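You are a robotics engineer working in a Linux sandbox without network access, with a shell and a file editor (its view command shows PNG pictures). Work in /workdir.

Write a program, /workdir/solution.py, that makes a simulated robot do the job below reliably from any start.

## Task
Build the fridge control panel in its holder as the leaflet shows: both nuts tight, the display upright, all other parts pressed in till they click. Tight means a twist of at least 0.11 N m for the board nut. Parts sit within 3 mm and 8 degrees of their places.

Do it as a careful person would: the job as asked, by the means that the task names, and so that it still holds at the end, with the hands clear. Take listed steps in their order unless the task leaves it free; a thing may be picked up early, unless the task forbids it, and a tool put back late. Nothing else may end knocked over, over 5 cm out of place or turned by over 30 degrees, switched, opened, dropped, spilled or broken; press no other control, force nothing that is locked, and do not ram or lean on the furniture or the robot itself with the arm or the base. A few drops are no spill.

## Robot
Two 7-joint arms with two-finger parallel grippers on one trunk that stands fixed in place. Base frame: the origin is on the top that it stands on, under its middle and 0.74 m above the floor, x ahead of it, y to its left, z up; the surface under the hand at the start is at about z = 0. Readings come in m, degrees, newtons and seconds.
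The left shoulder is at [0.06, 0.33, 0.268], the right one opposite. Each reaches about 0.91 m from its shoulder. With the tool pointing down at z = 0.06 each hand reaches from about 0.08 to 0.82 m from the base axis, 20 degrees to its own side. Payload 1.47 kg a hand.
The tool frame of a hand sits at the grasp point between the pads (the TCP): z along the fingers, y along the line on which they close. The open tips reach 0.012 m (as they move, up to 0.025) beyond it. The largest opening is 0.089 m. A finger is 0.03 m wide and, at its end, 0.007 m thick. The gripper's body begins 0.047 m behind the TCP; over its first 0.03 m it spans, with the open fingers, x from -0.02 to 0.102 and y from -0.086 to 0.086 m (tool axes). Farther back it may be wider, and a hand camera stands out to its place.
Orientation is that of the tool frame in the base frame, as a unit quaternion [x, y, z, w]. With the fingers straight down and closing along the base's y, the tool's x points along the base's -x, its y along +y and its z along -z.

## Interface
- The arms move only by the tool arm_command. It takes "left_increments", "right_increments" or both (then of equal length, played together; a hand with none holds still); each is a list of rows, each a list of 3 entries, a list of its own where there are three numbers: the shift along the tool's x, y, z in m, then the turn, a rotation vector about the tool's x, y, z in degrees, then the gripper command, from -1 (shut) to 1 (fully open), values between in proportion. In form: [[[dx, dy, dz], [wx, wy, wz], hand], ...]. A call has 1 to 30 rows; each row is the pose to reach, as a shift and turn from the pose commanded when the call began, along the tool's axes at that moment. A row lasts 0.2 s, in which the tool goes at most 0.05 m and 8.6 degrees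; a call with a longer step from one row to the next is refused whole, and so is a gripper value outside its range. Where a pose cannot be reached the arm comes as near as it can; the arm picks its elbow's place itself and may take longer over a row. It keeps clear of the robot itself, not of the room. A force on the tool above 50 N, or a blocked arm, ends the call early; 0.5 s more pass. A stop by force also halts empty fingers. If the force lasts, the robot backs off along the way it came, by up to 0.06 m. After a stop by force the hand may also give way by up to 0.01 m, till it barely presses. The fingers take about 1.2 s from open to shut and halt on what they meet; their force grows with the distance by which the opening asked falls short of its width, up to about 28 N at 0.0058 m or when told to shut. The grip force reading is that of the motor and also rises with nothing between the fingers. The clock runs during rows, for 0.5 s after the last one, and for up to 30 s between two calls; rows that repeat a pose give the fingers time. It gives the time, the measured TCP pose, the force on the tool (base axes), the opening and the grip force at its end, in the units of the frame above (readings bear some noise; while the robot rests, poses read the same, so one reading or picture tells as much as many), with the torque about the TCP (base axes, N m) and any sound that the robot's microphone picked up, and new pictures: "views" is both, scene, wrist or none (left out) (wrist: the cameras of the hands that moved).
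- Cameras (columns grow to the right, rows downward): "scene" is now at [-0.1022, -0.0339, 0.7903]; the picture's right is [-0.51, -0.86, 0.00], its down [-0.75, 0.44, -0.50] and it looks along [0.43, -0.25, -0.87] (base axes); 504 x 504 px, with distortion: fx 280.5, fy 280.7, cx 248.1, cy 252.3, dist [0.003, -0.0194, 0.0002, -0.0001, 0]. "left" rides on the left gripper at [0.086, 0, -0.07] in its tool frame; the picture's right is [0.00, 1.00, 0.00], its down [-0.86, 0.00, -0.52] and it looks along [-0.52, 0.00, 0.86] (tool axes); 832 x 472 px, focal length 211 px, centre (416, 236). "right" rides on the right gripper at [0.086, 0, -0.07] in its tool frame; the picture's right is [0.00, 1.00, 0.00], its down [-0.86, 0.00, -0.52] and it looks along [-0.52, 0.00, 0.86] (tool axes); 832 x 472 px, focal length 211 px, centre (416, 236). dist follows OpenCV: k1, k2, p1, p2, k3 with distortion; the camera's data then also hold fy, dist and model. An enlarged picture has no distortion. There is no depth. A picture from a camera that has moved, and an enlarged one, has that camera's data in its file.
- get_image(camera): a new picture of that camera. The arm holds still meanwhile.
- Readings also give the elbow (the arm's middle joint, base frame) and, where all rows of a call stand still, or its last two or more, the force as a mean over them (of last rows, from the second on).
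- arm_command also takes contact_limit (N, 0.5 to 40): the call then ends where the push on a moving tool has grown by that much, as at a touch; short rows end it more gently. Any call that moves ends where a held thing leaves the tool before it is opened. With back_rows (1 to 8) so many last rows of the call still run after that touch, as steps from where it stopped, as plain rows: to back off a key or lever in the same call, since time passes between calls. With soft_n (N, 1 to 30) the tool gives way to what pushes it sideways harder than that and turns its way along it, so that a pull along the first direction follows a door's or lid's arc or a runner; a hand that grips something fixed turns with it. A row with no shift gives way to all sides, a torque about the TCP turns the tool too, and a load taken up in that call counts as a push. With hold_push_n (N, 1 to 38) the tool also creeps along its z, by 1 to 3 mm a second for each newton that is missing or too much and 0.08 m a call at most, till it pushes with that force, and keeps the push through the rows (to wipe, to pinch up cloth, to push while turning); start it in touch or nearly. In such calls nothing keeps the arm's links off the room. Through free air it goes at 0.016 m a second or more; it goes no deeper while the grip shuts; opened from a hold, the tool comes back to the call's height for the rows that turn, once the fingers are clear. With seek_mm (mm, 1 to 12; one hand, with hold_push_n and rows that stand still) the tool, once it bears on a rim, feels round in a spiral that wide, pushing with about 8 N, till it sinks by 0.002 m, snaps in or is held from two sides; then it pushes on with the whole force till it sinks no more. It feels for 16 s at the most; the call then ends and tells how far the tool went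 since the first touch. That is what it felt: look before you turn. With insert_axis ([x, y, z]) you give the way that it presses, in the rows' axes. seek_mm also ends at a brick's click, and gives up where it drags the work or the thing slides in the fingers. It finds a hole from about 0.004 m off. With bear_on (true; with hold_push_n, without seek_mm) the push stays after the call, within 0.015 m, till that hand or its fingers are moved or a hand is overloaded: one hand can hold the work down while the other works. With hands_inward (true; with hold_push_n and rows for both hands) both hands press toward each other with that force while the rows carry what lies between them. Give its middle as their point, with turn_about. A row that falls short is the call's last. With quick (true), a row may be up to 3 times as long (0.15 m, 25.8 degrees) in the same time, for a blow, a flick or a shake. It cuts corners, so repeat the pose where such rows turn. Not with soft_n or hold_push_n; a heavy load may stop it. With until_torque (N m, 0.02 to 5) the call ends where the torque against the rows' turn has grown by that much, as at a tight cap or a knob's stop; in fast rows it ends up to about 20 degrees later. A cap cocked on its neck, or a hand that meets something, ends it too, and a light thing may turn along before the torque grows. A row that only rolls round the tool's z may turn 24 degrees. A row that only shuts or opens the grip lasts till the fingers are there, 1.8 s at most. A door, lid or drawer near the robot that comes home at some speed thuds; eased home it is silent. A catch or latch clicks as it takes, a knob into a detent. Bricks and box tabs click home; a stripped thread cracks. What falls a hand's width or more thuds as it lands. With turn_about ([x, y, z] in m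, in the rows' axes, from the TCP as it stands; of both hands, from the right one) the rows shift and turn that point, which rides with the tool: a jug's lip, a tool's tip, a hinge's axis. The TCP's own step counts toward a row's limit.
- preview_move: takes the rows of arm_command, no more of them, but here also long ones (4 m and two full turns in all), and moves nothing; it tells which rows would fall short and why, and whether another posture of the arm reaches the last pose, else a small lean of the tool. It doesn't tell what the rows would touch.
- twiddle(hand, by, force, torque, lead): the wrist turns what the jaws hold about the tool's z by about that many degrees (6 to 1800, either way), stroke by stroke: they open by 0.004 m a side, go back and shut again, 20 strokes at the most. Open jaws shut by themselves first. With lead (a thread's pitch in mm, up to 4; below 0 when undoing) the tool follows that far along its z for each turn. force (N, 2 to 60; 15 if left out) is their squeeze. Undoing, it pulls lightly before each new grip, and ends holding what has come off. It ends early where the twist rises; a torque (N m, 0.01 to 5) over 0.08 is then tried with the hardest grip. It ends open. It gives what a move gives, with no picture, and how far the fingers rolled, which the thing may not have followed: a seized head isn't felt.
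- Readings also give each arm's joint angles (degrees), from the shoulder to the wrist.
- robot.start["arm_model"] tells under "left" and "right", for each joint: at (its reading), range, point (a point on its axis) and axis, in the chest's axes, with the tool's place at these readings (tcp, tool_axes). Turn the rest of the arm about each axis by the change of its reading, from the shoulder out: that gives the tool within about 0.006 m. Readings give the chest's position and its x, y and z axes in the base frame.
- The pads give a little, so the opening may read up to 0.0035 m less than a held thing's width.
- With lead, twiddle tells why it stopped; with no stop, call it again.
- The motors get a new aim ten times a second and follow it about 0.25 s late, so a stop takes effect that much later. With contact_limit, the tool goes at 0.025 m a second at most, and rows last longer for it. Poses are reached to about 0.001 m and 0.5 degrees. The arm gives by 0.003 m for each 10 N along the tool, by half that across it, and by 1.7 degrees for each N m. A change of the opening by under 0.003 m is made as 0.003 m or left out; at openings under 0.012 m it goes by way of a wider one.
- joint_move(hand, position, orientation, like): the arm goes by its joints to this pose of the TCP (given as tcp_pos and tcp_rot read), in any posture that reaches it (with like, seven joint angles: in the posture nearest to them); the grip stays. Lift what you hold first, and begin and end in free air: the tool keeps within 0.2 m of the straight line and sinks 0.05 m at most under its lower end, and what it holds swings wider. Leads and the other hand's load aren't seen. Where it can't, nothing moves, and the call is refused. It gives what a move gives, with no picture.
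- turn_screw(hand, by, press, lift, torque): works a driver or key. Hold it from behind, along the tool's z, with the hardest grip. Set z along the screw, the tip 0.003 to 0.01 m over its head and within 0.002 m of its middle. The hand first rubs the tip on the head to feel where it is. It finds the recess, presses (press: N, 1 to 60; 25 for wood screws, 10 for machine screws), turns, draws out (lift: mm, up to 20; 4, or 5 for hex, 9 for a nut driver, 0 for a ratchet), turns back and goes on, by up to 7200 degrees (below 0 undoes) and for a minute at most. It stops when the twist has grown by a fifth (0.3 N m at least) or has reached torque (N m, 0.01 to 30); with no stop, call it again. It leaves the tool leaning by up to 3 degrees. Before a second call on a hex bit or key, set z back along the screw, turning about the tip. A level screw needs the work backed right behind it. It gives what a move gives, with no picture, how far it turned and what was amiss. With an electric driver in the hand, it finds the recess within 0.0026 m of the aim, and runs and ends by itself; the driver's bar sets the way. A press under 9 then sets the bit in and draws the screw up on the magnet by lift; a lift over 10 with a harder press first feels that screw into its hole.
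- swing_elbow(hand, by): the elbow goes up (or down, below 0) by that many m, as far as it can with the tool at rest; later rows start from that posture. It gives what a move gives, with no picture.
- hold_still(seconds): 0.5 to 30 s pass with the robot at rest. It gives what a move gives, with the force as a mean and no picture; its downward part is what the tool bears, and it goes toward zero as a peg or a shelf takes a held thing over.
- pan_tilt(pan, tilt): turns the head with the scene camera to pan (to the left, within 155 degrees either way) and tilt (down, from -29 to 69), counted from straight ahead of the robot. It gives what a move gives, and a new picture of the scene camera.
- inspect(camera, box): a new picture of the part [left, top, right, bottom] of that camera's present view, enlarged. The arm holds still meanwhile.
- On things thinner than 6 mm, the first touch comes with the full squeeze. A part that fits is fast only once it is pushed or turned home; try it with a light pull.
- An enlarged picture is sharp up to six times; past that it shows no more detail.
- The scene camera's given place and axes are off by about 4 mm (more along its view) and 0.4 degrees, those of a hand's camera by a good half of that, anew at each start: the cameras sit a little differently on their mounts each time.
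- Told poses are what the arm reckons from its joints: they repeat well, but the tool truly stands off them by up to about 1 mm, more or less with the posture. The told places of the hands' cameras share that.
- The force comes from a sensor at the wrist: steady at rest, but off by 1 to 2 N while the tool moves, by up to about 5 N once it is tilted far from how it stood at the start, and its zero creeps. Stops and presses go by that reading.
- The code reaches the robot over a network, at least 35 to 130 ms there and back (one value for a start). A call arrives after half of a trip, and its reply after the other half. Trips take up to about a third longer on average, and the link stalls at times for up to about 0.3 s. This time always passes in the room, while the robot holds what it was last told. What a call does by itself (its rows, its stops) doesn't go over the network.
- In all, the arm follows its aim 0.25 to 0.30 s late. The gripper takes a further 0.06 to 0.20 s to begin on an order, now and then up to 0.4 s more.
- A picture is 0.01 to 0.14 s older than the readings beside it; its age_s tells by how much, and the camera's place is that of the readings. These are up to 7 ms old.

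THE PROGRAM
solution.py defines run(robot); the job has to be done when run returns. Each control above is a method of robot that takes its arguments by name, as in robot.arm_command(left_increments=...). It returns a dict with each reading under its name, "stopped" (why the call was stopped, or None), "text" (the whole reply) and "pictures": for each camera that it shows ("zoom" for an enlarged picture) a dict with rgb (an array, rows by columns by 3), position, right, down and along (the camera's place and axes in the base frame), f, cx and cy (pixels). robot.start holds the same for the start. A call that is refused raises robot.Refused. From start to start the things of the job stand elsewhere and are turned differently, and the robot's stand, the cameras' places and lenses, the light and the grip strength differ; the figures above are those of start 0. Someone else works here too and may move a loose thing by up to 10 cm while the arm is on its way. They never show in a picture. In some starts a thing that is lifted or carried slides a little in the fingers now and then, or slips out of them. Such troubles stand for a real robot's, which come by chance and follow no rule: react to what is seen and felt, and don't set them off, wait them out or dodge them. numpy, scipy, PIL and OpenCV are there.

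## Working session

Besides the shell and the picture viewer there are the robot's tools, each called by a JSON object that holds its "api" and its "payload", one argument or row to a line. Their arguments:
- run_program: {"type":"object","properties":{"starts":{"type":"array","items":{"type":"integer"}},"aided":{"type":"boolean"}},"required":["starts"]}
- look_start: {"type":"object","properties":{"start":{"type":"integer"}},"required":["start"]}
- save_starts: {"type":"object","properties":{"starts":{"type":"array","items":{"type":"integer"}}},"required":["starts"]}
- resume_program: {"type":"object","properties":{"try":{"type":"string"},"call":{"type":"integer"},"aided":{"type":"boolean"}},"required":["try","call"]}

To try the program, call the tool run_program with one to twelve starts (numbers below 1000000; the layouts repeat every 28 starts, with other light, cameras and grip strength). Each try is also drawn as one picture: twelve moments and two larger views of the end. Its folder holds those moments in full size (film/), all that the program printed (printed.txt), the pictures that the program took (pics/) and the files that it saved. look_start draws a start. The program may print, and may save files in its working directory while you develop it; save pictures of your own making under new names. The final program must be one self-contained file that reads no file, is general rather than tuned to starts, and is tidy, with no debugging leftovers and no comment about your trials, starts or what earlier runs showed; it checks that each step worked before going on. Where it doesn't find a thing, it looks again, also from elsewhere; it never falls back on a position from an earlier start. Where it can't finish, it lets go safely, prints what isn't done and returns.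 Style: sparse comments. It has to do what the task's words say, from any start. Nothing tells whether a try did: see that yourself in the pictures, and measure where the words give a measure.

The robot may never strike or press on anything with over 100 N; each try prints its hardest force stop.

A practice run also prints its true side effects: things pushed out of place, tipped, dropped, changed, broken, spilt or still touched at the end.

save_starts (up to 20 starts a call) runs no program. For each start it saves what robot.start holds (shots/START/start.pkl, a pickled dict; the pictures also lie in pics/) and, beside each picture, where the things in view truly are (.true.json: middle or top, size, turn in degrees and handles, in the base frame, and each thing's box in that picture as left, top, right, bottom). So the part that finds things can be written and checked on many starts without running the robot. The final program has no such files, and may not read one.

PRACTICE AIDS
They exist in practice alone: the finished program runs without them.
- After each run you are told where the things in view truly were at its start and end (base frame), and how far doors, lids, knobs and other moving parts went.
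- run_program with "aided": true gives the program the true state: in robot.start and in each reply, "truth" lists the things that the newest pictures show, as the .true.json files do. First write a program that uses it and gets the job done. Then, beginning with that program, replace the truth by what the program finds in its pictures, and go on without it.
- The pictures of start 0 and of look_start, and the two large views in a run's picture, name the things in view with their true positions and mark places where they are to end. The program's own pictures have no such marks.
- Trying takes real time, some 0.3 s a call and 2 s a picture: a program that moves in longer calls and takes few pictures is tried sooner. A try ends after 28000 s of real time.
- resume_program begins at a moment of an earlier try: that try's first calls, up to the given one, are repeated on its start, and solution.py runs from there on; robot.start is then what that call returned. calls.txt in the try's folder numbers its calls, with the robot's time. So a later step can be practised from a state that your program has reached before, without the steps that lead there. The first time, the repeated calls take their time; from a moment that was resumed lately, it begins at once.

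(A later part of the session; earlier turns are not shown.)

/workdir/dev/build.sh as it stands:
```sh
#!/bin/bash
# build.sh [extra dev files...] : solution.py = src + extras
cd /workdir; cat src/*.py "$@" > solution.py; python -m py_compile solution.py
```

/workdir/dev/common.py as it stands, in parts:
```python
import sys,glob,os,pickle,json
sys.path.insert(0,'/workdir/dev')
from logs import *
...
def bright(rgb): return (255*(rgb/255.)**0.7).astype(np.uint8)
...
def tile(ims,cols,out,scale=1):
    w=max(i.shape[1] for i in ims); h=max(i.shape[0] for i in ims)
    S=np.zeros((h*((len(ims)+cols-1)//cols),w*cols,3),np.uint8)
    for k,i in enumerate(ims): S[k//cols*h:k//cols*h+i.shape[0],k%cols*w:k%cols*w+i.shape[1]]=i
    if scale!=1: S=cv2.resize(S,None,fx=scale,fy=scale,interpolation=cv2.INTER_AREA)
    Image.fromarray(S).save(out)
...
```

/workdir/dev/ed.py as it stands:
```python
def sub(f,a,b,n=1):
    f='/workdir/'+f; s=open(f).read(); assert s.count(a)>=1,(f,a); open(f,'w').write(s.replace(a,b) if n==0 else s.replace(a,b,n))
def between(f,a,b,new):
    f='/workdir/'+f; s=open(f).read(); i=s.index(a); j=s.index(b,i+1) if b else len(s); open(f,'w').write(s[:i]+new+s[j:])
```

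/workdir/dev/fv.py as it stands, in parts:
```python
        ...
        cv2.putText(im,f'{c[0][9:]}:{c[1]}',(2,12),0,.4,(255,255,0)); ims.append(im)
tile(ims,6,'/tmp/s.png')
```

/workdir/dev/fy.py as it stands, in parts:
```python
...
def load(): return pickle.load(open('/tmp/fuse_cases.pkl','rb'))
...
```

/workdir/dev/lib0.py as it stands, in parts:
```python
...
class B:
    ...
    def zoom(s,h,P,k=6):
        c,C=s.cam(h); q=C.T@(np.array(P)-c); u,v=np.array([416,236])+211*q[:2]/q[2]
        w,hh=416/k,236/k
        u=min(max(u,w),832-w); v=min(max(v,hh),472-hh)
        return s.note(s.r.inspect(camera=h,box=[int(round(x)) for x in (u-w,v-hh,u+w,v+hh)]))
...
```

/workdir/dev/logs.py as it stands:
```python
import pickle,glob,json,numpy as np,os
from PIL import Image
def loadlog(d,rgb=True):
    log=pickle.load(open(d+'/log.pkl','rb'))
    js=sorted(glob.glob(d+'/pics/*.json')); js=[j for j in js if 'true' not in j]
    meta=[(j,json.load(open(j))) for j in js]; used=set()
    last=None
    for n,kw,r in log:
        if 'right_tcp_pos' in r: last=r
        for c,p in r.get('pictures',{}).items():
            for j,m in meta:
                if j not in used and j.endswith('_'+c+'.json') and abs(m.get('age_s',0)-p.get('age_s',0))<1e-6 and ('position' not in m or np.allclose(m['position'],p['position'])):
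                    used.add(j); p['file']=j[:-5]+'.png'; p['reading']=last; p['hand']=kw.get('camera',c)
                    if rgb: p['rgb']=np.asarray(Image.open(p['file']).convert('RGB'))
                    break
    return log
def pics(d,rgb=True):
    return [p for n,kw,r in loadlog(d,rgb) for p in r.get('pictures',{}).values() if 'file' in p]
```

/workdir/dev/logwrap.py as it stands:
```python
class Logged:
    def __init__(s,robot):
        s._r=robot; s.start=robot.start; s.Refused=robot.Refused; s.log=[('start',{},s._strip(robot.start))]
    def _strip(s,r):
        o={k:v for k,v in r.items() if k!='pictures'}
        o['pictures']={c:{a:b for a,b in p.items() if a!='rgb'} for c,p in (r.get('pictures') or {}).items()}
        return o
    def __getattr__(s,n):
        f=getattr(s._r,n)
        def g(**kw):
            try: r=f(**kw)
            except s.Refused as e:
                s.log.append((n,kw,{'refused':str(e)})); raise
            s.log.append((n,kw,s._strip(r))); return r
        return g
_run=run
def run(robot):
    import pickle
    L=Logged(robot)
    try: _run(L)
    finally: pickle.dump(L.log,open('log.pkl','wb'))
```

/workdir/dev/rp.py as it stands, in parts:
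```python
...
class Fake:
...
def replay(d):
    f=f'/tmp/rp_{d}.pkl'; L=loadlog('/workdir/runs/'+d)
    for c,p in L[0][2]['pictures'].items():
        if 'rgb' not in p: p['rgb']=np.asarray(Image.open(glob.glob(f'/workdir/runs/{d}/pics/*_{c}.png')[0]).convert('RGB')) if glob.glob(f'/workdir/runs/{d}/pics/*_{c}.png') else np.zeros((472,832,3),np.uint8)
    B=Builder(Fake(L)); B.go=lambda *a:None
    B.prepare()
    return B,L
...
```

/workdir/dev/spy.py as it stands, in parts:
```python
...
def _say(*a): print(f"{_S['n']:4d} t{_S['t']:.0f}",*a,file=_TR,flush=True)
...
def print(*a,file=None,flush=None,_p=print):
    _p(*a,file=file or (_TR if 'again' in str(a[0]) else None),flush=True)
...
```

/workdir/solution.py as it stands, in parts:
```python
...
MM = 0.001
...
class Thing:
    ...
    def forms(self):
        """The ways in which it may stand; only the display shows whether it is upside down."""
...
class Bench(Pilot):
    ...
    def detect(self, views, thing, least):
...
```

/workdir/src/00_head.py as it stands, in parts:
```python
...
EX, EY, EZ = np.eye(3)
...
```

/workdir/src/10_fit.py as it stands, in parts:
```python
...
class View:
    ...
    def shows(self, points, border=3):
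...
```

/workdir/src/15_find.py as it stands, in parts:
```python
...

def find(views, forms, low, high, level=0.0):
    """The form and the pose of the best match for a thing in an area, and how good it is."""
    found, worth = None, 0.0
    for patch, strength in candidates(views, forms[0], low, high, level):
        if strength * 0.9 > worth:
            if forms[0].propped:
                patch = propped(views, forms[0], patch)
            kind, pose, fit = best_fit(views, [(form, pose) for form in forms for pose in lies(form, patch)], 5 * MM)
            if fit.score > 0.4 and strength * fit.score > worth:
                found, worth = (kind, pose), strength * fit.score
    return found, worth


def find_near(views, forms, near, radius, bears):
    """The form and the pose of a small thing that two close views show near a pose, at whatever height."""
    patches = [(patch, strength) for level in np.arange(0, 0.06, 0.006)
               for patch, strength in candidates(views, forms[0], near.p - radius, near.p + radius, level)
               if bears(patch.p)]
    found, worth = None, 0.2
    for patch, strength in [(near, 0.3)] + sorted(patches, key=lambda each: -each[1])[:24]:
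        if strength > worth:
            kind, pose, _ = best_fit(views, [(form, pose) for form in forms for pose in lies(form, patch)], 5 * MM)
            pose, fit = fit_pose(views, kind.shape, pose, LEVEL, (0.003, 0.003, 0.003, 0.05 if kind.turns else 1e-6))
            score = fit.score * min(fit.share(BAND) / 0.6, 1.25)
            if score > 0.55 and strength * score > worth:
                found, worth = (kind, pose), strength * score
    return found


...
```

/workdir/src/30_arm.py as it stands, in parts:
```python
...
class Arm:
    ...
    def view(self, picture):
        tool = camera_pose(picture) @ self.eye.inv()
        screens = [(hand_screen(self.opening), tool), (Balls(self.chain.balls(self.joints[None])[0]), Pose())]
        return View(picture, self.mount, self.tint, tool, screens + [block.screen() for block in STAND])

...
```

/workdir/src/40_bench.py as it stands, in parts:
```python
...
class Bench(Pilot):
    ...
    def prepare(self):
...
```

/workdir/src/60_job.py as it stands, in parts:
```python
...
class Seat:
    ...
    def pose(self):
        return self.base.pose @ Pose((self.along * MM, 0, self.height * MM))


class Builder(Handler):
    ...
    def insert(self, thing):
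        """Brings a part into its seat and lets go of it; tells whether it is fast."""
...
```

View /workdir/runs/041_start311/film.png

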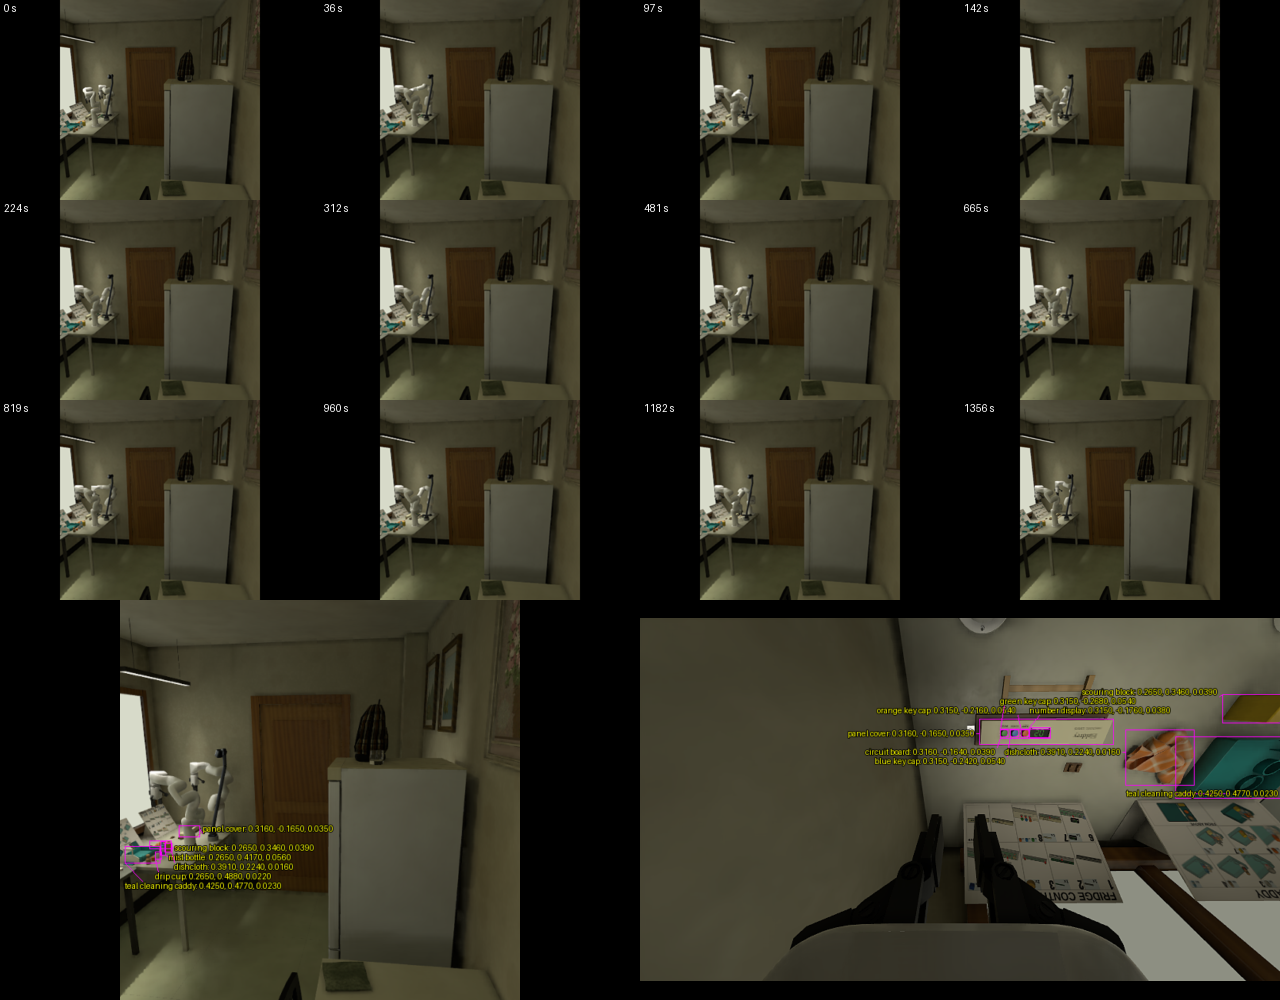

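```bash
cd /workdir && ls runs/041_start311/pics | head -8; cat runs/041_start311/pics/$(ls runs/041_start311/pics | grep json | tail -1); echo; cat > dev/sheet.py <<'E'
# sheet.py run cols scale from to : contact sheet of the program's pictures
from common import *
fs=sorted(glob.glob(f'runs/{sys.argv[1]}/pics/*.png'))[int(sys.argv[4]):int(sys.argv[5]) or None]
ims=[]
for f in fs:
    im=bright(np.asarray(Image.open(f).convert('RGB').resize((832,472)))).copy(); cv2.putText(im,os.path.basename(f)[:4],(5,60),0,2,(255,255,0),4); ims.append(im)
tile(ims,int(sys.argv[2]),'/tmp/s.png',float(sys.argv[3]))
E
python dev/sheet.py 041_start311 8 0.25 36 84
```

```text
000_left.json
000_left.png
000_right.json
000_right.png
000_scene.json
000_scene.png
002_zoom.json
002_zoom.png
{"position": [0.3157, -0.3546, 0.1767], "right": [-1.0, -0.0063, 0.0015], "down": [-0.0046, 0.8537, 0.5208], "along": [-0.0046, 0.5207, -0.8537], "f": 1260.0, "cx": 436.9, "cy": 167.3, "age_s": 0.13}
```

View /tmp/s.png

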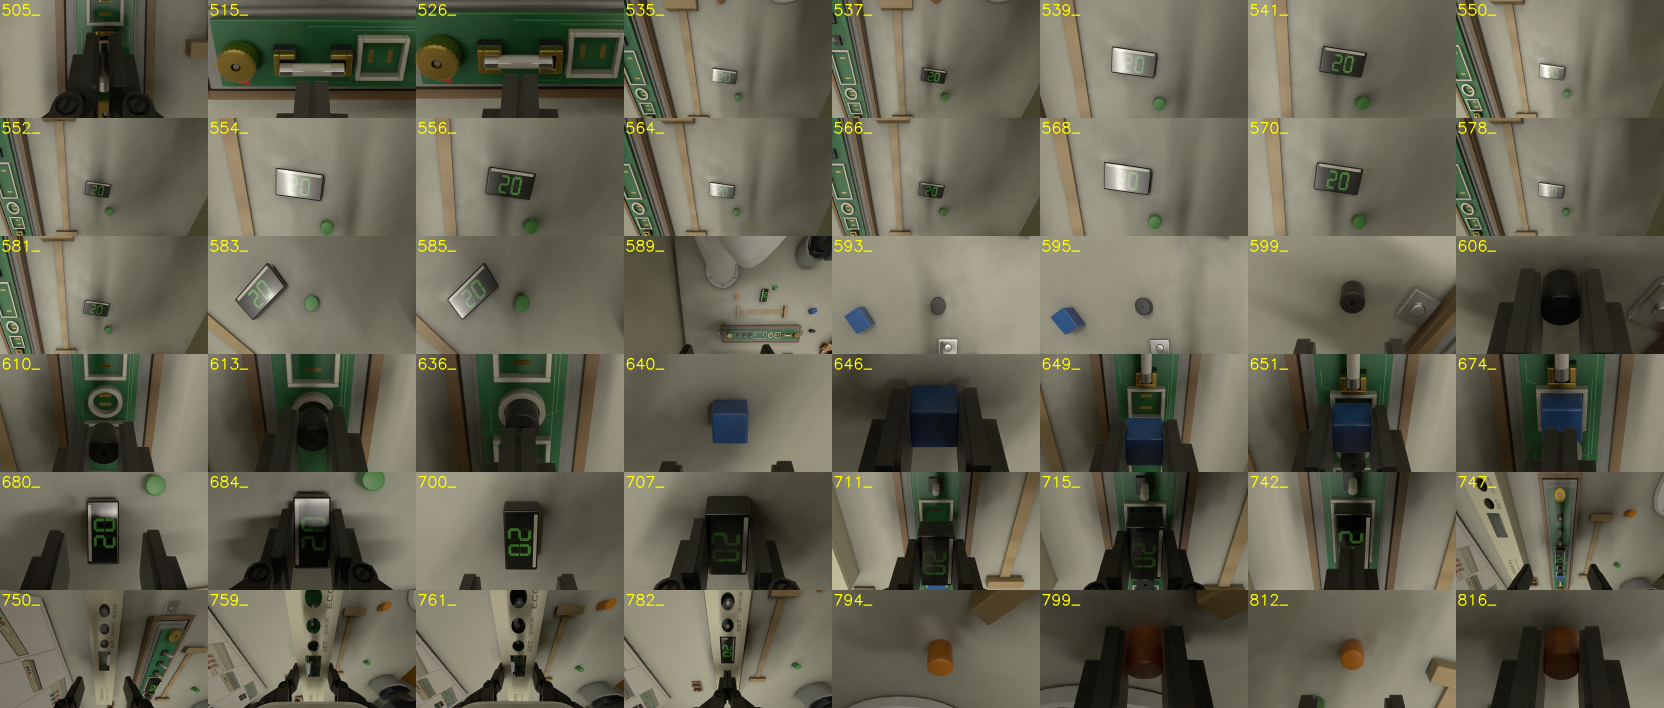

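```bash
cd /workdir && cat > dev/inside.py <<'E'
# inside.py runprefix : for each try, the picture of the filled board before the cover, rectified, and the cover at its end
from common import *
import json
rows=[]
for d in sorted(glob.glob(f'runs/{sys.argv[1]}_start*')):
    fs=sorted(glob.glob(d+'/pics/*zoom.json'),key=lambda f:int(os.path.basename(f).split('_')[0]))
    J=[json.load(open(f)) for f in fs]
    last=J[-1]; c=np.array(last['position']); a=np.array(last['along']); hit=c+a*(0.06-c[2])/a[2]
    X=min((0.265,0.315,0.365),key=lambda x:abs(x-hit[0])); Y=min((-0.165,-0.215,-0.265,-0.315,-0.365),key=lambda y:abs(y-0.104-hit[1]))
    def rect(k,z):
        j=J[k]; im=np.asarray(Image.open(fs[k][:-4]+'png').convert('RGB'))
        u,v=np.meshgrid(np.arange(-0.175,0.175,0.00045),np.arange(0.04,-0.04,-0.00045))
        P=np.stack([X+v,Y-u,np.full_like(u,z)],-1)-j['position']; dep=P@j['along']
        px=j['f']*(P@j['right'])/dep+j['cx']; py=j['f']*(P@j['down'])/dep+j['cy']
        return cv2.remap(im,px.astype('f'),py.astype('f'),cv2.INTER_LINEAR)
    best=None
    for k in range(len(J)-1,len(J)//2,-1):
        if J[k]['f']<700:
            r=rect(k,0.038).astype(float); mid=r[50:130]; g=((mid[...,1]>1.3*mid[...,0])&(mid[...,1]>20)).mean()
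            if g>0.12 and abs(J[k]['position'][0]-X)<0.04: best=k; break
    im=bright(rect(best or len(J)-1,0.038)).copy(); cv2.putText(im,d[-3:],(2,20),0,.7,(255,255,0),2); rows.append(im)
tile(rows,2,'/tmp/s.png',1.0)
E
python dev/inside.py 041
```

```text
(no output)
```

View /tmp/s.png

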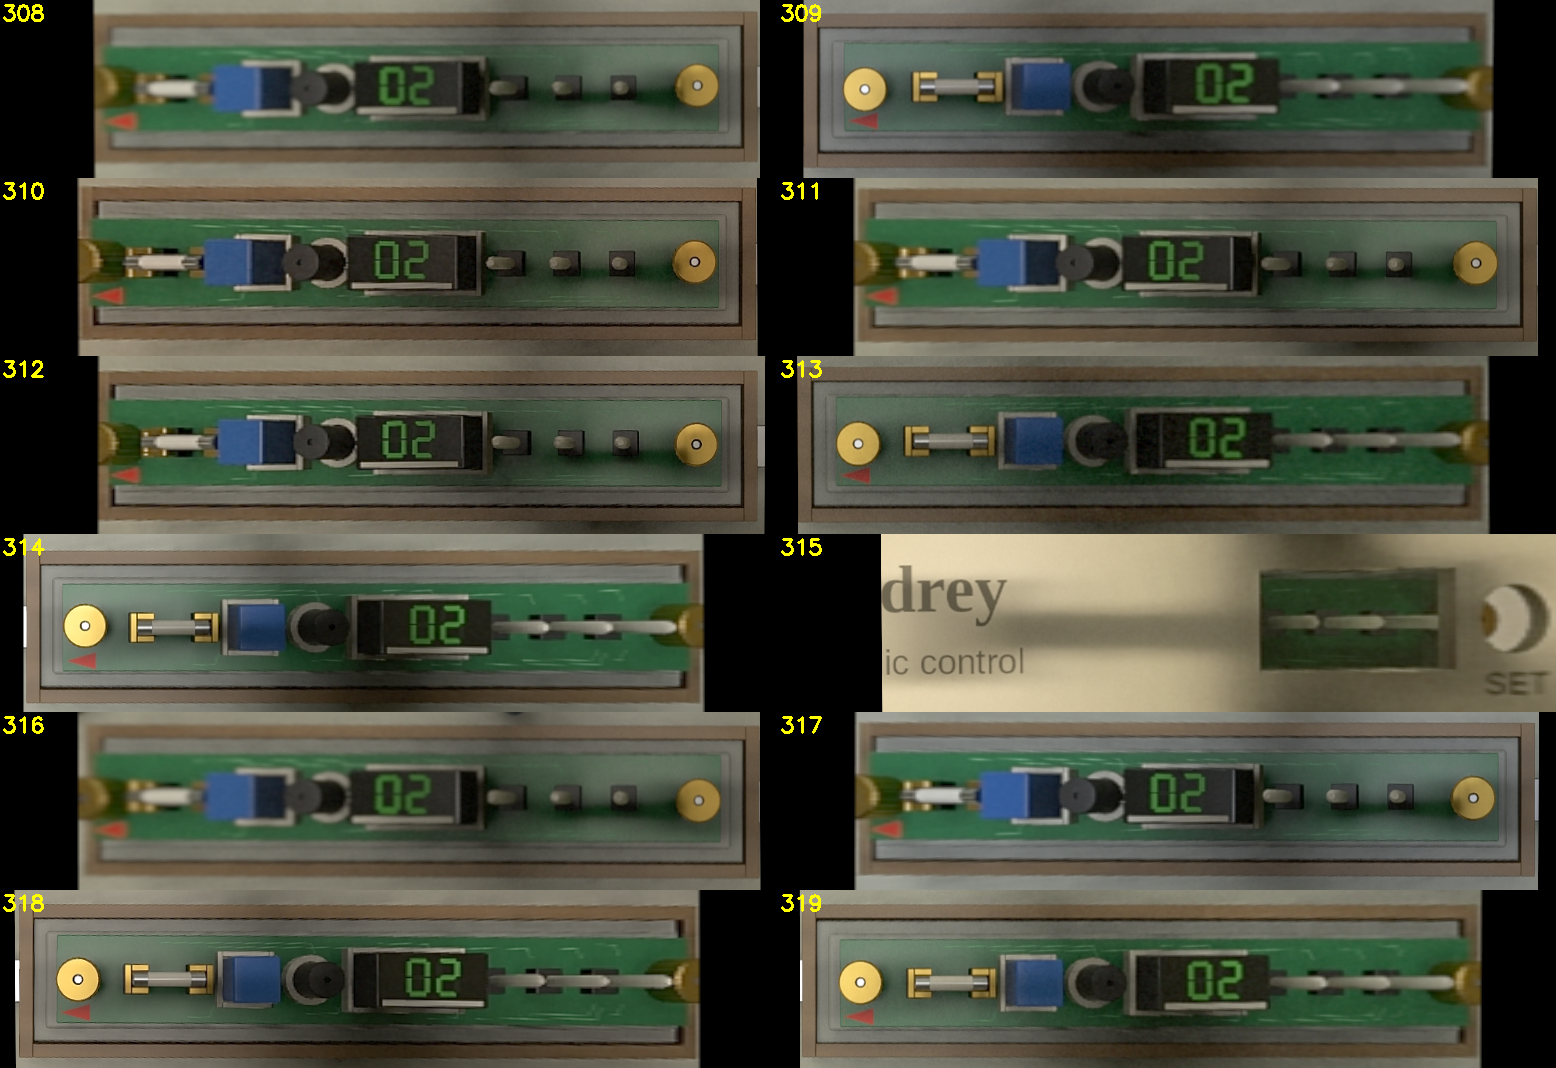

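```bash
cd /workdir && sed -i 's/if g>0.12 and abs/if g>0.12 and (mid.mean(2)>mid.max()*0.6).mean()<0.3 and abs/' dev/inside.py && sed -i "s#runs/{sys.argv\[1\]}_start\*#runs/{sys.argv[1]}_start{(sys.argv+[\"\"])[2]}*#" dev/inside.py && python dev/inside.py 041 315 && cat > dev/e36.py <<'E'


# ---- experiment: the survey alone
def _build36(s):
    s.prepare()
    for t in s.things:
        _say('SURVEY', t.kind.name, None if not t.pose else (np.round(t.pose.p * 1e3), round(float(np.degrees(t.pose.yaw)))))
Builder.build = _build36
Builder.withdraw = lambda s: None
E
bash dev/build.sh dev/spy.py dev/e36.py dev/logwrap.py
```

```text
(no output)
```

View /tmp/s.png

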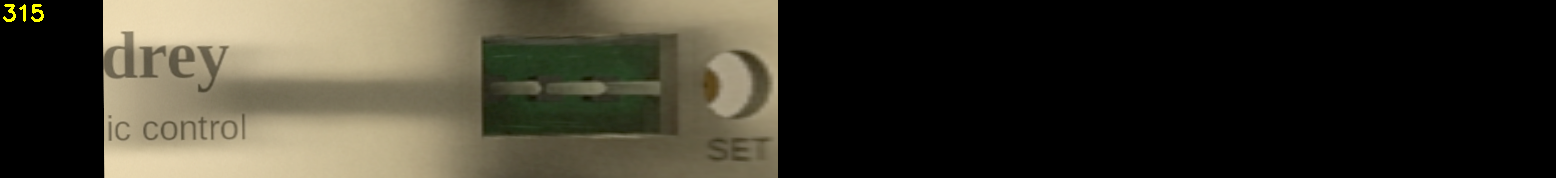

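{"api": "run_program", "payload": {
  "starts": [311],
  "aided": true
}}

```text
start 311: the program ran to its end; ended at 41 s after 31 calls; force stops 0; side effects: none; picture: runs/042_start311/film.png
truly, at the start (base frame, m): circuit board middle [0.22, -0.165, 0.025], turned -90.0 degrees; board nut middle [0.169, -0.318, 0.006], turned 63.0 degrees; board nut middle [0.272, -0.478, 0.006], turned 170.0 degrees; fuse middle [0.426, -0.024, 0.015], turned -92.0 degrees; relay middle [0.217, 0.05, 0.009], turned -63.0 degrees; buzzer middle [0.303, 0.063, 0.009], turned -151.0 degrees; number display middle [0.154, -0.162, 0.009], turned -7.0 degrees; panel cover middle [0.448, -0.239, 0.017], turned -92.0 degrees; orange key cap middle [0.158, -0.274, 0.008], turned 90.0 degrees; blue key cap middle [0.569, -0.403, 0.008], turned -104.0 degrees; fuse rest middle [0.426, -0.024, 0.007], turned -92.0 degrees; panel back plate middle [0.315, -0.165, 0.026], turned -90.0 degrees; leaflet middle [0.653, -0.157, 0.133], turned -90.0 degrees; board rest middle [0.22, -0.165, 0.006], turned -90.0 degrees; dishcloth middle [0.391, 0.224, 0.016], its own corners [[0.37, 0.205, 0.001], [0.388, 0.119, 0.009], [0.335, 0.232, 0.035], [0.481, 0.317, 0.001]], 32% lying open
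truly, at the end (base frame, m): circuit board middle [0.22, -0.165, 0.025], turned -90.0 degrees; board nut middle [0.272, -0.478, 0.006], turned 170.0 degrees; fuse middle [0.426, -0.024, 0.015], turned -92.0 degrees; relay middle [0.217, 0.05, 0.009], turned -63.0 degrees; buzzer middle [0.303, 0.063, 0.009], turned -151.0 degrees; number display middle [0.154, -0.162, 0.009], turned -7.0 degrees; panel cover middle [0.448, -0.239, 0.017], turned -92.0 degrees; blue key cap middle [0.569, -0.403, 0.008], turned -104.0 degrees; leaflet middle [0.653, -0.157, 0.133], turned -90.0 degrees; panel back plate middle [0.315, -0.165, 0.026], turned -90.0 degrees; scouring block middle [0.265, 0.346, 0.039], turned 0.0 degrees; mist bottle middle [0.265, 0.417, 0.056], turned -90.0 degrees; board rest middle [0.22, -0.165, 0.006], turned -90.0 degrees; fuse rest middle [0.426, -0.024, 0.007], turned -92.0 degrees; dishcloth middle [0.391, 0.224, 0.016], its own corners [[0.37, 0.205, 0.001], [0.388, 0.119, 0.009], [0.335, 0.232, 0.035], [0.481, 0.317, 0.001]], 32% lying open; drip cup middle [0.265, 0.488, 0.022], turned -90.0 degrees
The panel is built.
```

```bash
cd /workdir && cp keep/solution_v041.py solution.py; grep SURVEY runs/042_start311/trace.txt | sed -E 's/ +/ /g' | cut -c1-100
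```

```text
 31 t41 SURVEY holder (array([ 315., -164., 0.]), -90)
 31 t41 SURVEY board (array([ 219., -167., 6.]), -90)
 31 t41 SURVEY cover (array([ 447., -238., 0.]), -91)
 31 t41 SURVEY fuse rest (array([425., -23., 0.]), 88)
 31 t41 SURVEY fuse (array([426., -23., 12.]), 92)
 31 t41 SURVEY display (array([ 153., -161., 0.]), -7)
 31 t41 SURVEY relay (array([215., 52., 0.]), 28)
 31 t41 SURVEY nut (array([ 168., -317., 0.]), 0)
 31 t41 SURVEY nut (array([ 273., -478., 0.]), 0)
 31 t41 SURVEY orange cap (array([ 158., -273., 0.]), 0)
 31 t41 SURVEY blue cap (array([ 571., -403., 0.]), 0)
 31 t41 SURVEY green cap (array([ 123., -118., 0.]), 0)
 31 t41 SURVEY buzzer (array([302., 65., 0.]), 0)
```

```bash
cd /workdir && ls runs/041_start311/pics | grep png | head -16 | tr '\n' ' '; echo; ls runs/042_start311/pics | grep png | tr '\n' ' '; echo; grep -n "def loadlog" -A16 dev/common.py | cut -c1-170; ls runs/041_start315/pics | grep png | tail -32 | tr '\n' ' '
```

```text
000_left.png 000_right.png 000_scene.png 002_zoom.png 004_zoom.png 007_zoom.png 009_zoom.png 011_zoom.png 014_zoom.png 020_zoom.png 026_zoom.png 030_zoom.png 037_zoom.png 045_zoom.png 048_zoom.png 055_zoom.png 
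000_left.png 000_right.png 000_scene.png 002_zoom.png 004_zoom.png 007_zoom.png 009_zoom.png 011_zoom.png 014_zoom.png 020_zoom.png 026_zoom.png 030_zoom.png 037_zoom.png 
574_zoom.png 594_zoom.png 601_zoom.png 605_zoom.png 609_zoom.png 613_zoom.png 633_zoom.png 638_zoom.png 641_zoom.png 650_zoom.png 652_zoom.png 672_zoom.png 677_zoom.png 681_zoom.png 685_zoom.png 690_zoom.png 700_zoom.png 706_zoom.png 719_zoom.png 724_zoom.png 728_zoom.png 732_zoom.png 734_zoom.png 742_zoom.png 749_zoom.png 758_zoom.png 766_zoom.png 770_zoom.png 777_zoom.png 781_zoom.png 786_zoom.png 797_zoom.png 
```

```bash
cd /workdir && grep -rn "def loadlog" -A14 dev/*.py | cut -d- -f3- | cut -c1-190 | head -16; python dev/sheet.py 041_start315 3 0.55 -24 -21
```

```text
dev/logs.py:3:def loadlog(d,rgb=True):
    log=pickle.load(open(d+'/log.pkl','rb'))
    js=sorted(glob.glob(d+'/pics/*.json')); js=[j for j in js if 'true' not in j]
    meta=[(j,json.load(open(j))) for j in js]; used=set()
    last=None
    for n,kw,r in log:
        if 'right_tcp_pos' in r: last=r
        for c,p in r.get('pictures',{}).items():
            for j,m in meta:
                if j not in used and j.endswith('_'+c+'.json') and abs(m.get('age_s',0)-p.get('age_s',0))<1e-6 and ('position' not in m or np.allclose(m['position'],p['position'])):
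                    used.add(j); p['file']=j[:-5]+'.png'; p['reading']=last; p['hand']=kw.get('camera',c)
                    if rgb: p['rgb']=np.asarray(Image.open(p['file']).convert('RGB'))
                    break
    return log
def pics(d,rgb=True):
```

View /tmp/s.png

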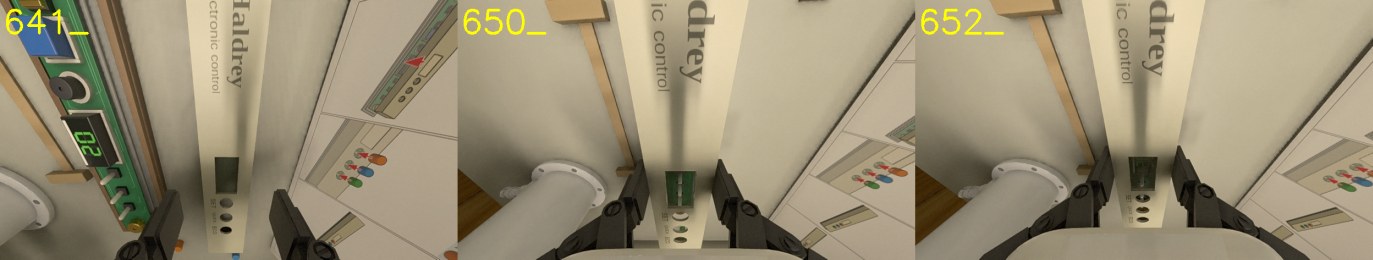

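```bash
cd /workdir && cat > /tmp/r311.py <<'E'
import sys; sys.path.insert(0,'/workdir/dev')
from rp import *
import json
L=loadlog('/workdir/runs/042_start311')
for n,kw,r in L:
    for c,p in r.get('pictures',{}).items():
        if 'file' in p:
            f=p['file'].replace('042_','041_'); m=json.load(open(f[:-4]+'.json'))
            new=np.asarray(Image.open(f).convert('RGB'))
            print(os.path.basename(f),np.round((np.array(m.get('position',p['position']))-p['position'])*1e3,1),np.abs(new.astype(int)-p['rgb']).mean().round(2))
            p['rgb']=new
            if c=='zoom': p.update({k:(np.array(v) if isinstance(v,list) else v) for k,v in m.items()})
B=Builder(Fake(L)); B.go=lambda *a:None
B.prepare()
for t in B.things: print(t.kind.name,None if not t.pose else (np.round(t.pose.p*1e3),round(float(np.degrees(t.pose.yaw)))))
E
python /tmp/r311.py 2>&1 | tail -27; sed -n 526,536p runs/041_start311/calls.txt | tr '\n' ';'
```

```text
000_scene.png [0. 0. 0.] 0.0
000_right.png [0. 0. 0.] 0.0
000_left.png [0. 0. 0.] 0.0
002_zoom.png [0. 0. 0.] 0.31
004_zoom.png [0. 0. 0.] 0.16
007_zoom.png [0. 0. 0.] 0.19
009_zoom.png [0.1 0.  0. ] 0.25
011_zoom.png [0.  0.  0.1] 0.29
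014_zoom.png [0. 0. 0.] 0.23
020_zoom.png [0.2 0.5 0.5] 2.6
026_zoom.png [-0.1  0.3 -0.8] 2.33
030_zoom.png [ 0.6 -1.   0. ] 4.39
037_zoom.png [-30.   -0.5 -29.5] 14.7
holder (array([ 314., -164.,    0.]), -90)
board (array([ 219., -165.,   12.]), -90)
cover (array([ 448., -238.,    0.]), -91)
fuse rest (array([426., -24.,   0.]), 88)
fuse (array([426., -24.,  12.]), 88)
display (array([ 154., -160.,    0.]), -7)
relay (array([215.,  52.,   0.]), 27)
nut (array([ 168., -316.,    0.]), 0)
nut (array([ 273., -477.,    0.]), 0)
orange cap (array([ 158., -272.,    0.]), 0)
blue cap (array([ 572., -402.,    0.]), 0)
green cap (array([ 123., -118.,    0.]), 0)
buzzer (array([ 146., -167.,    0.]), 0)
526 861.8 s inspect;527 863.7 s joint_move;528 863.7 s inspect;529 870.7 s joint_move;530 870.8 s inspect;531 871.7 s joint_move;532 871.8 s inspect;533 876.8 s arm_command;534 878.1 s joint_move;535 879.4 s joint_move;536 879.4 s inspect;
```

```bash
cd /workdir && grep -n "def hides" -B1 -A22 src/10_fit.py | head -70; grep -n "def shows" -A12 src/10_fit.py; cat >> /tmp/r311.py <<'E'
print('----')
import solution as S
G=Builder.detect.__globals__
of=G['find']
def f2(views,forms,low,high,level=0.0):
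    if forms[0].name in('buzzer','display'):
        for patch,s in G['candidates'](views,forms[0],low,high,level):
            k,p,fit=G['best_fit'](views,[(f,q) for f in forms for q in G['lies'](f,patch)],5*MM)
            print(forms[0].name,len(views),np.round(patch.p*1e3),round(float(s),2),np.round(p.p*1e3),round(fit.score,2))
    return of(views,forms,low,high,level)
G['find']=f2
B=Builder(Fake(L)); B.go=lambda *a:None
B.prepare()
E
python /tmp/r311.py 2>&1 | sed -n '/----/,$p'
```

```text
91-
92:    def hides(self, eye, points, slack=0.6 * MM):
93-        hidden = np.zeros(len(points), bool)
94-        rays = points - eye
95-        end = 1 - slack / np.linalg.norm(rays, axis=1)
96-        for normals, offsets in self.solids:
97-            rate = rays @ normals.T
98-            rate[np.abs(rate) < 1e-12] = 1e-12
99-            at = (offsets - 0.15 * MM - normals @ eye) / rate
100-            enter = np.where(rate < 0, at, 0).max(1)
101-            leave = np.where(rate > 0, at, 1).min(1)
102-            hidden |= enter < np.minimum(leave, end)
103-        return hidden
104-
105-    def seen_from(self, eye):
106-        """Indices of the edge points in sight, and their colours."""
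107-        rays = eye - self.points
108-        a, b = (rays * self.face_a).sum(1) > 0, (rays * self.face_b).sum(1) > 0
109-        index = np.flatnonzero((a != b) | (a & b & ~self.outline))
110-        index = index[~self.hides(eye, self.points[index])]
111-        crease = (a & b & (self.face_a != self.face_b).any(1))[index]
112-        return index, np.where(crease[:, None], 0, self.colour[index])
113-
114-
--
120-
121:    def hides(self, eye, points):
122-        length = np.linalg.norm(points - eye, axis=1)
123-        rays, hidden = (points - eye) / length[:, None], np.zeros(len(points), bool)
124-        for centre, radius in zip(self.balls[:, :3] - eye, self.balls[:, 3]):
125-            along = rays @ centre
126-            hidden |= (centre @ centre - along ** 2 < radius ** 2) & (along > 0) & (along < length)
127-        return hidden
128-
129-
130-def camera_pose(picture):
131-    axes = np.c_[picture['right'], picture['down'], picture['along']]
132-    return Pose(picture['position'], Rotation.from_matrix(axes).as_matrix())
133-
134-
135-class View:
136-    """A picture with the corrected pose of its camera, and the shapes that hide parts of it."""
137-
138-    def __init__(self, picture, mount=np.zeros(6), tint=np.ones(3), tool=None, screens=()):
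139-        self.told = camera_pose(picture)
140-        self.camera = self.mounted(mount)
141-        self.f = picture['f']
142-        self.centre = np.array([picture['cx'], picture['cy']]) - 0.5
143-        self.tool, self.screens = tool, list(screens)
161:    def shows(self, points, border=3):
162-        points = np.asarray(points)
163-        pixels = self.project(points)
164-        seen = ((pixels > border) & (pixels < self.size - border)).all(-1)
165-        for shape, pose in self.screens:
166-            back = pose.inv()
167-            seen[seen] = ~shape.hides(back(self.camera.p), back(points[seen]))
168-        return seen
169-
170-    def sample(self, pixels):
171-        flat = np.asarray(pixels, np.float32).reshape(len(pixels), -1, 2)
172-        values = cv2.remap(self.image, flat, None, cv2.INTER_LINEAR, borderMode=cv2.BORDER_REPLICATE)
173-        return values.reshape(*np.shape(pixels)[:-1], 3)
----
display 4 [ 152. -159.    0.] 0.73 [ 154. -160.    0.] 0.66
display 4 [ 616. -495.    0.] 0.43 [ 621. -493.    0.] 0.2
display 4 [ 182. -161.    0.] 0.34 [ 181. -163.    0.] 0.4
display 4 [360. 143.   0.] 0.3 [365. 145.   0.] 0.26
display 4 [  52. -259.    0.] 0.29 [  50. -265.    0.] 0.27
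buzzer 4 [302.  65.   0.] 0.88 [304.  63.   0.] 0.45
buzzer 4 [ 632. -501.    0.] 0.71 [ 633. -498.    0.] 0.13
buzzer 4 [ 614. -501.    0.] 0.65 [ 609. -497.    0.] 0.13
buzzer 4 [364. 129.   0.] 0.54 [366. 125.   0.] 0.26
buzzer 4 [ 144. -173.    0.] 0.48 [ 146. -167.    0.] 0.84
```

```bash
cd /workdir && cat > /tmp/ed2.py <<'E'
import sys; sys.path.insert(0,'/workdir/dev')
from ed import *
sub('src/15_find.py','''def find(views, forms, low, high, level=0.0):''','''def in_sight(views, kind, pose):
    """Whether a view shows the place of a thing's middle, which is not so inside or behind another thing."""
    return any(view.shows(pose([EZ * kind.height / 2]))[0] for view in views)


def find(views, forms, low, high, level=0.0):''')
sub('src/15_find.py','''            if fit.score > 0.4 and strength * fit.score > worth:''','''            if fit.score > 0.4 and strength * fit.score > worth and in_sight(views, kind, pose):''')
sub('src/15_find.py','''            if score > 0.55 and strength * score > worth:''','''            if score > 0.55 and strength * score > worth and in_sight(views, kind, pose):''')
E
python /tmp/ed2.py; head -12 dev/common.py | cut -c1-140; cat dev/pall.sh; bash dev/build.sh; python /tmp/r311.py 2>&1 | grep "^buzzer (";  python dev/sheet.py 041_start308 8 0.25 13 45
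```

```text
import sys,glob,os,pickle,json
sys.path.insert(0,'/workdir/dev')
from logs import *
from PIL import Image
for _f in sorted(glob.glob('/workdir/src/*.py')): exec(compile(open(_f).read(),_f,'exec'),globals())
np.set_printoptions(precision=4,suppress=True,linewidth=200)
def bright(rgb): return (255*(rgb/255.)**0.7).astype(np.uint8)
def draw(fit,view,k=1,im=None):
    if im is None: im=cv2.resize(bright(view.rgb),None,fx=k,fy=k,interpolation=cv2.INTER_CUBIC)
    for s,h in zip(fit.sightings,fit.hits):
        if s.view is view:
            for p,ok in zip(s.pixels(fit.x),h):
cd /workdir; (python dev/p1.py 0 2 4 6 8 10 12 14 16 18 20 22 24 26 > /tmp/pa.txt 2>&1 &  python dev/p1.py 1 3 5 7 9 11 13 15 17 19 21 23 25 27 > /tmp/pb.txt 2>&1; wait); cat /tmp/pa.txt /tmp/pb.txt | sed -E 's/ [a-z]+:[0-9]+\+[0-9]+//g' | grep -v " no " | grep " "
buzzer (array([304.,  63.,   0.]), 0)
```

View /tmp/s.png

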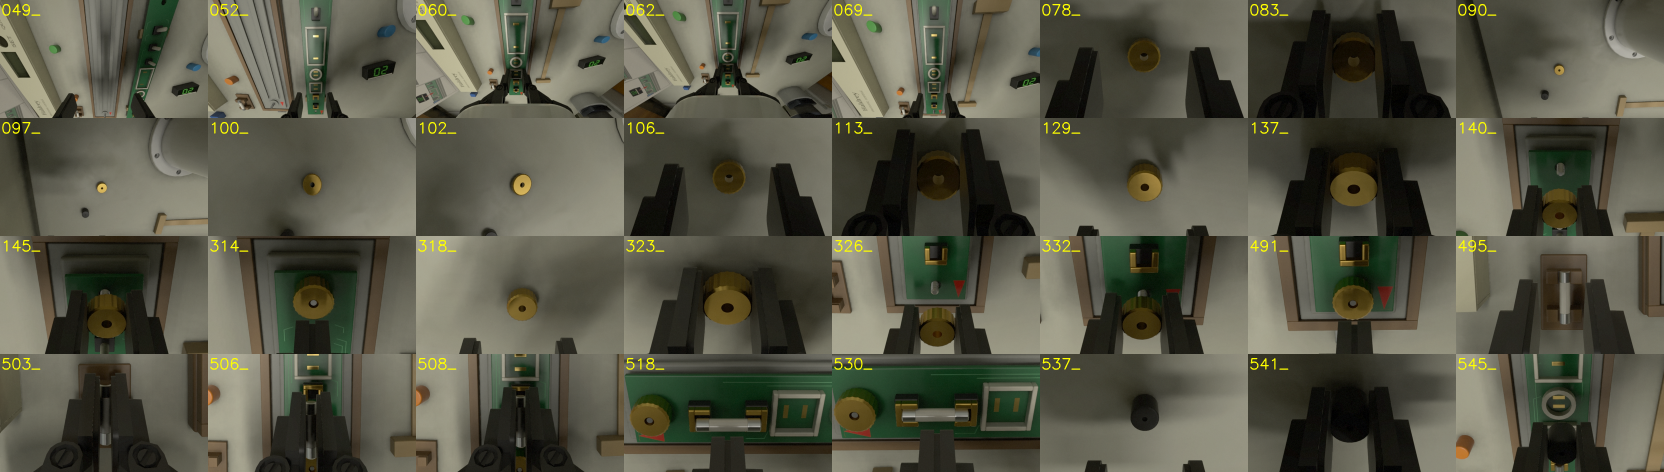

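```bash
cd /workdir && time bash dev/pall.sh | cut -c1-160 | head -30; grep -c . /tmp/pa.txt /tmp/pb.txt; head -3 /tmp/pa.txt | cut -c1-200
```

```text
0 22 boarS(0,0)G26.1@-62,0,13:4+1 dispS(25,0)G@0,0,13nfF:4+1 blueS(45,0)G@0,0,13n:2+1
2 14 boarS(0,0)G26.1@-62,0,13f:6+5 blueS(25,0)G@0,0,13n:2+1
4 18 buzzS(25,0)G@0,0,13n:2+1 blueS(25,0)G@0,0,13n:2+1
6 14 boarS(0,0)G26.1@-62,0,13:4+1 buzzS(25,0)G@0,0,13n:2+1
8 23 oranS(-20,0)G@0,0,13n:2+2 blueS(0,11)G@0,0,13n:1+1
10 25 relaS(25,0)G@0,0,13n:2+1 dispS(25,0)G@0,0,13nfF:4+1 blueS(25,0)G@0,0,13nfF:4+1
12 18 boarS(0,0)G26.1@-62,0,13f:8+4 nutS(25,0)G@0,0,13n:1+1 blueS(25,0)G@0,0,13nfF:3+1
14 19 oranS(25,0)G@0,0,13nfF:5+1 blueS(53,0)G@0,0,13n:7+2
16 12 nutS(-20,0)G@0,0,13nfF:6+1
18 13 boarS(0,0)G26.1@-62,0,13:3+1 relaS(25,0)G@0,0,13nfF:3+1
20 9
22 19 buzzS(25,0)G@0,0,13n:3+1 dispS(0,0)G@0,90,13nfF:4+3
24 24 boarS(0,0)G26.1@-62,0,13:3+2 relaS(25,0)G@0,0,13n:3+1 oranS(25,0)G@0,0,13nfF:3+1 greeS(25,0)G@0,0,13nfF:1+1
26 9 boarS(0,0)G5@65,0,13f:6+6
1 22 boarS(0,0)G11.5@91,0,13:4+2 buzzS(0,11)G@0,0,13n:2+1 oranS(25,0)G@0,0,13n:1+1
3 20 nutS(45,0)G@0,0,13nfF:5+1 nutS(45,0)G@0,0,13n:5+1 dispS(25,0)G@0,0,13nfF:3+1
5 20 dispS(0,0)G@0,90,13n:2+1 oranS(25,0)G@0,0,13nfF:3+1
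7 8 boarS(0,0)G11.5@65,0,13f:6+6
9 15 dispS(25,0)G@0,0,13nfF:4+1
11 26 nutS(25,0)G@0,0,13n:1+1 relaS(25,0)G@0,0,13nfF:4+1 blueS(-20,0)G@0,0,13n:1+2
13 21 boarS(0,0)G11.5@65,0,13f:6+4 nutS(25,0)G@0,0,13n:3+1 greeS(25,0)G@0,0,13nfF:5+1
15 14 nutfF:5+3 nutS(-20,0)G@0,0,13nfF:5+1 fusefF:3+1
17 36 relaS(0,11)G@0,0,13n:1+1 dispS(45,0)G@0,0,13n:2+1 oranS(25,0)G@0,0,13nfF:5+1 greeS(-20,0)G@0,0,13nfF:4+1
19 19 boarS(0,0)G26.1@-62,0,13f:6+5 buzzS(25,0)G@0,0,13nfF:4+1 relaS(25,0)G@0,0,13nfF:5+1 blueNONE
21 8 boarS(0,0)G26.1@-62,0,13:4+1 dispfF:4+2
23 26 nutS(25,0)G@0,0,13n:3+1 oranS(25,0)G@0,0,13n:2+1 blueS(25,0)G@0,0,13nfF:4+1 greeS(-20,0)G@0,0,13nfF:5+1
25 9 boarS(0,0)G26.1@-62,0,13f:6+7
27 21 oranS(25,0)G@0,0,13nfF:5+1 blueS(25,0)G@0,0,13nfF:1+1 greeS(25,0)G@0,0,13nfF:1+1
/tmp/pa.txt:25
/tmp/pb.txt:18
0 no nut
0 22 boarS(0,0)G26.1@-62,0,13:4+1 nut:2+2 fuse:3+1 buzz:3+2 rela:2+2 dispS(25,0)G@0,0,13nfF:4+1 cove:4+2 oran:1+2 blueS(45,0)G@0,0,13n:2+1 gree:2+1
2 14 boarS(0,0)G26.1@-62,0,13f:6+5 nut:2+2 nut:3+1 fuse:2+1 buzz:2+1 rela:2+2 disp:2+2 cove:2+2 oran:1+1 blueS(25,0)G@0,0,13n:2+1 greef:5+5
real	4m26.628s
user	7m28.935s
sys	0m51.369s
```

```bash
cd /workdir && cat > dev/resurvey.py <<'E'
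from rp import *
NAMES={'board':'circuit board','cover':'panel cover','nut':'board nut','display':'number display','holder':'panel back plate'}
for d in sys.argv[1:]:
    d=os.path.basename(d)
    try: B,L=replay(d)
    except Exception as e: print(d,'ERR',type(e).__name__,e); continue
    T=[t for _,_,r in L[:45] for t in r.get('truth') or []]; out=[]
    for t in B.things:
        n=NAMES.get(t.kind.name,t.kind.name.replace(' cap',' key cap'))
        if not t.pose: out.append(n+' none'); continue
        e=[np.linalg.norm(np.array(u.get('middle') or u.get('position'))[:2]-t.pose.p[:2]) for u in T if u['name']==n]
        if not e or min(e)>0.006: out.append(f'{n} {min(e,default=9)*1e3:.0f}')
    print(d,out,flush=True)
E
ls -d runs/03[5-9]_* runs/040_* | wc -l; (python dev/resurvey.py runs/039_* runs/037_* > /tmp/a.txt 2>&1 & python dev/resurvey.py runs/040_* runs/038_* runs/036_* > /tmp/b.txt 2>&1; wait); cat /tmp/a.txt /tmp/b.txt | grep -v "\[\]" | cut -c1-160; cat /tmp/a.txt /tmp/b.txt | wc -l
```

```text
53
Traceback (most recent call last):
  File "/workdir/dev/resurvey.py", line 11, in <module>
    e=[np.linalg.norm(np.array(u.get('middle') or u.get('position'))[:2]-t.pose.p[:2]) for u in T if u['name']==n]
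                      ~~~~~~~~~~~~~~~~~~~~~~~~~~~~~~~~~~~~~~~~~~~~~~^^^^
IndexError: too many indices for array: array is 0-dimensional, but 1 were indexed
Traceback (most recent call last):
  File "/workdir/dev/resurvey.py", line 11, in <module>
    e=[np.linalg.norm(np.array(u.get('middle') or u.get('position'))[:2]-t.pose.p[:2]) for u in T if u['name']==n]
                      ~~~~~~~~~~~~~~~~~~~~~~~~~~~~~~~~~~~~~~~~~~~~~~^^^^
IndexError: too many indices for array: array is 0-dimensional, but 1 were indexed
10
```

```bash
cd /workdir && python -c "
import pickle
L=pickle.load(open('runs/040_start293/log.pkl','rb')); print(str(L[0][2]['truth'][0])[:300])"; grep -n "def _truth" -A6 dev/spy.py | cut -c1-200
```

```text
{'name': 'circuit board', 'centre': [0.193, -0.225, 0.02], 'size': [0.3, 0.042, 0.026], 'yaw': 85.0, 'tilt': 21, 'foot_top_z': [0.0, 0.039]}
9:def _truth(kind,pose):
10-    ts=[t for t in _S['truth'] if t['name']==_NAMES.get(kind.name,kind.name)]
11-    if not ts: return ''
12-    c=pose((0,0,.013 if kind is BOARD else kind.height/2)); t=min(ts,key=lambda t:np.linalg.norm(c-t['centre']))
13-    ey=wrap(np.degrees(pose.yaw)-t['yaw'],360/kind.turns) if kind.turns and 'yaw' in t else 0
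14-    return f" TRUE err{(c-t['centre'])*1e3} yaw{ey:.1f} tilt{t.get('tilt')} z{t.get('foot_top_z')}"
15-_call=Link.call
```

```bash
cd /workdir && sed -i "s/u.get('middle') or u.get('position')/u['centre']/" dev/resurvey.py; (python dev/resurvey.py runs/039_* runs/037_* > /tmp/a.txt 2>&1 & python dev/resurvey.py runs/040_* runs/038_* runs/036_* > /tmp/b.txt 2>&1; wait); cat /tmp/a.txt /tmp/b.txt | grep -v "\[\]" | cut -c1-160; cat /tmp/a.txt /tmp/b.txt | wc -l
```

```text
039_start281 ['circuit board 7']
039_start294 ['board nut none']
036_start288 ['fuse 503']
41
```

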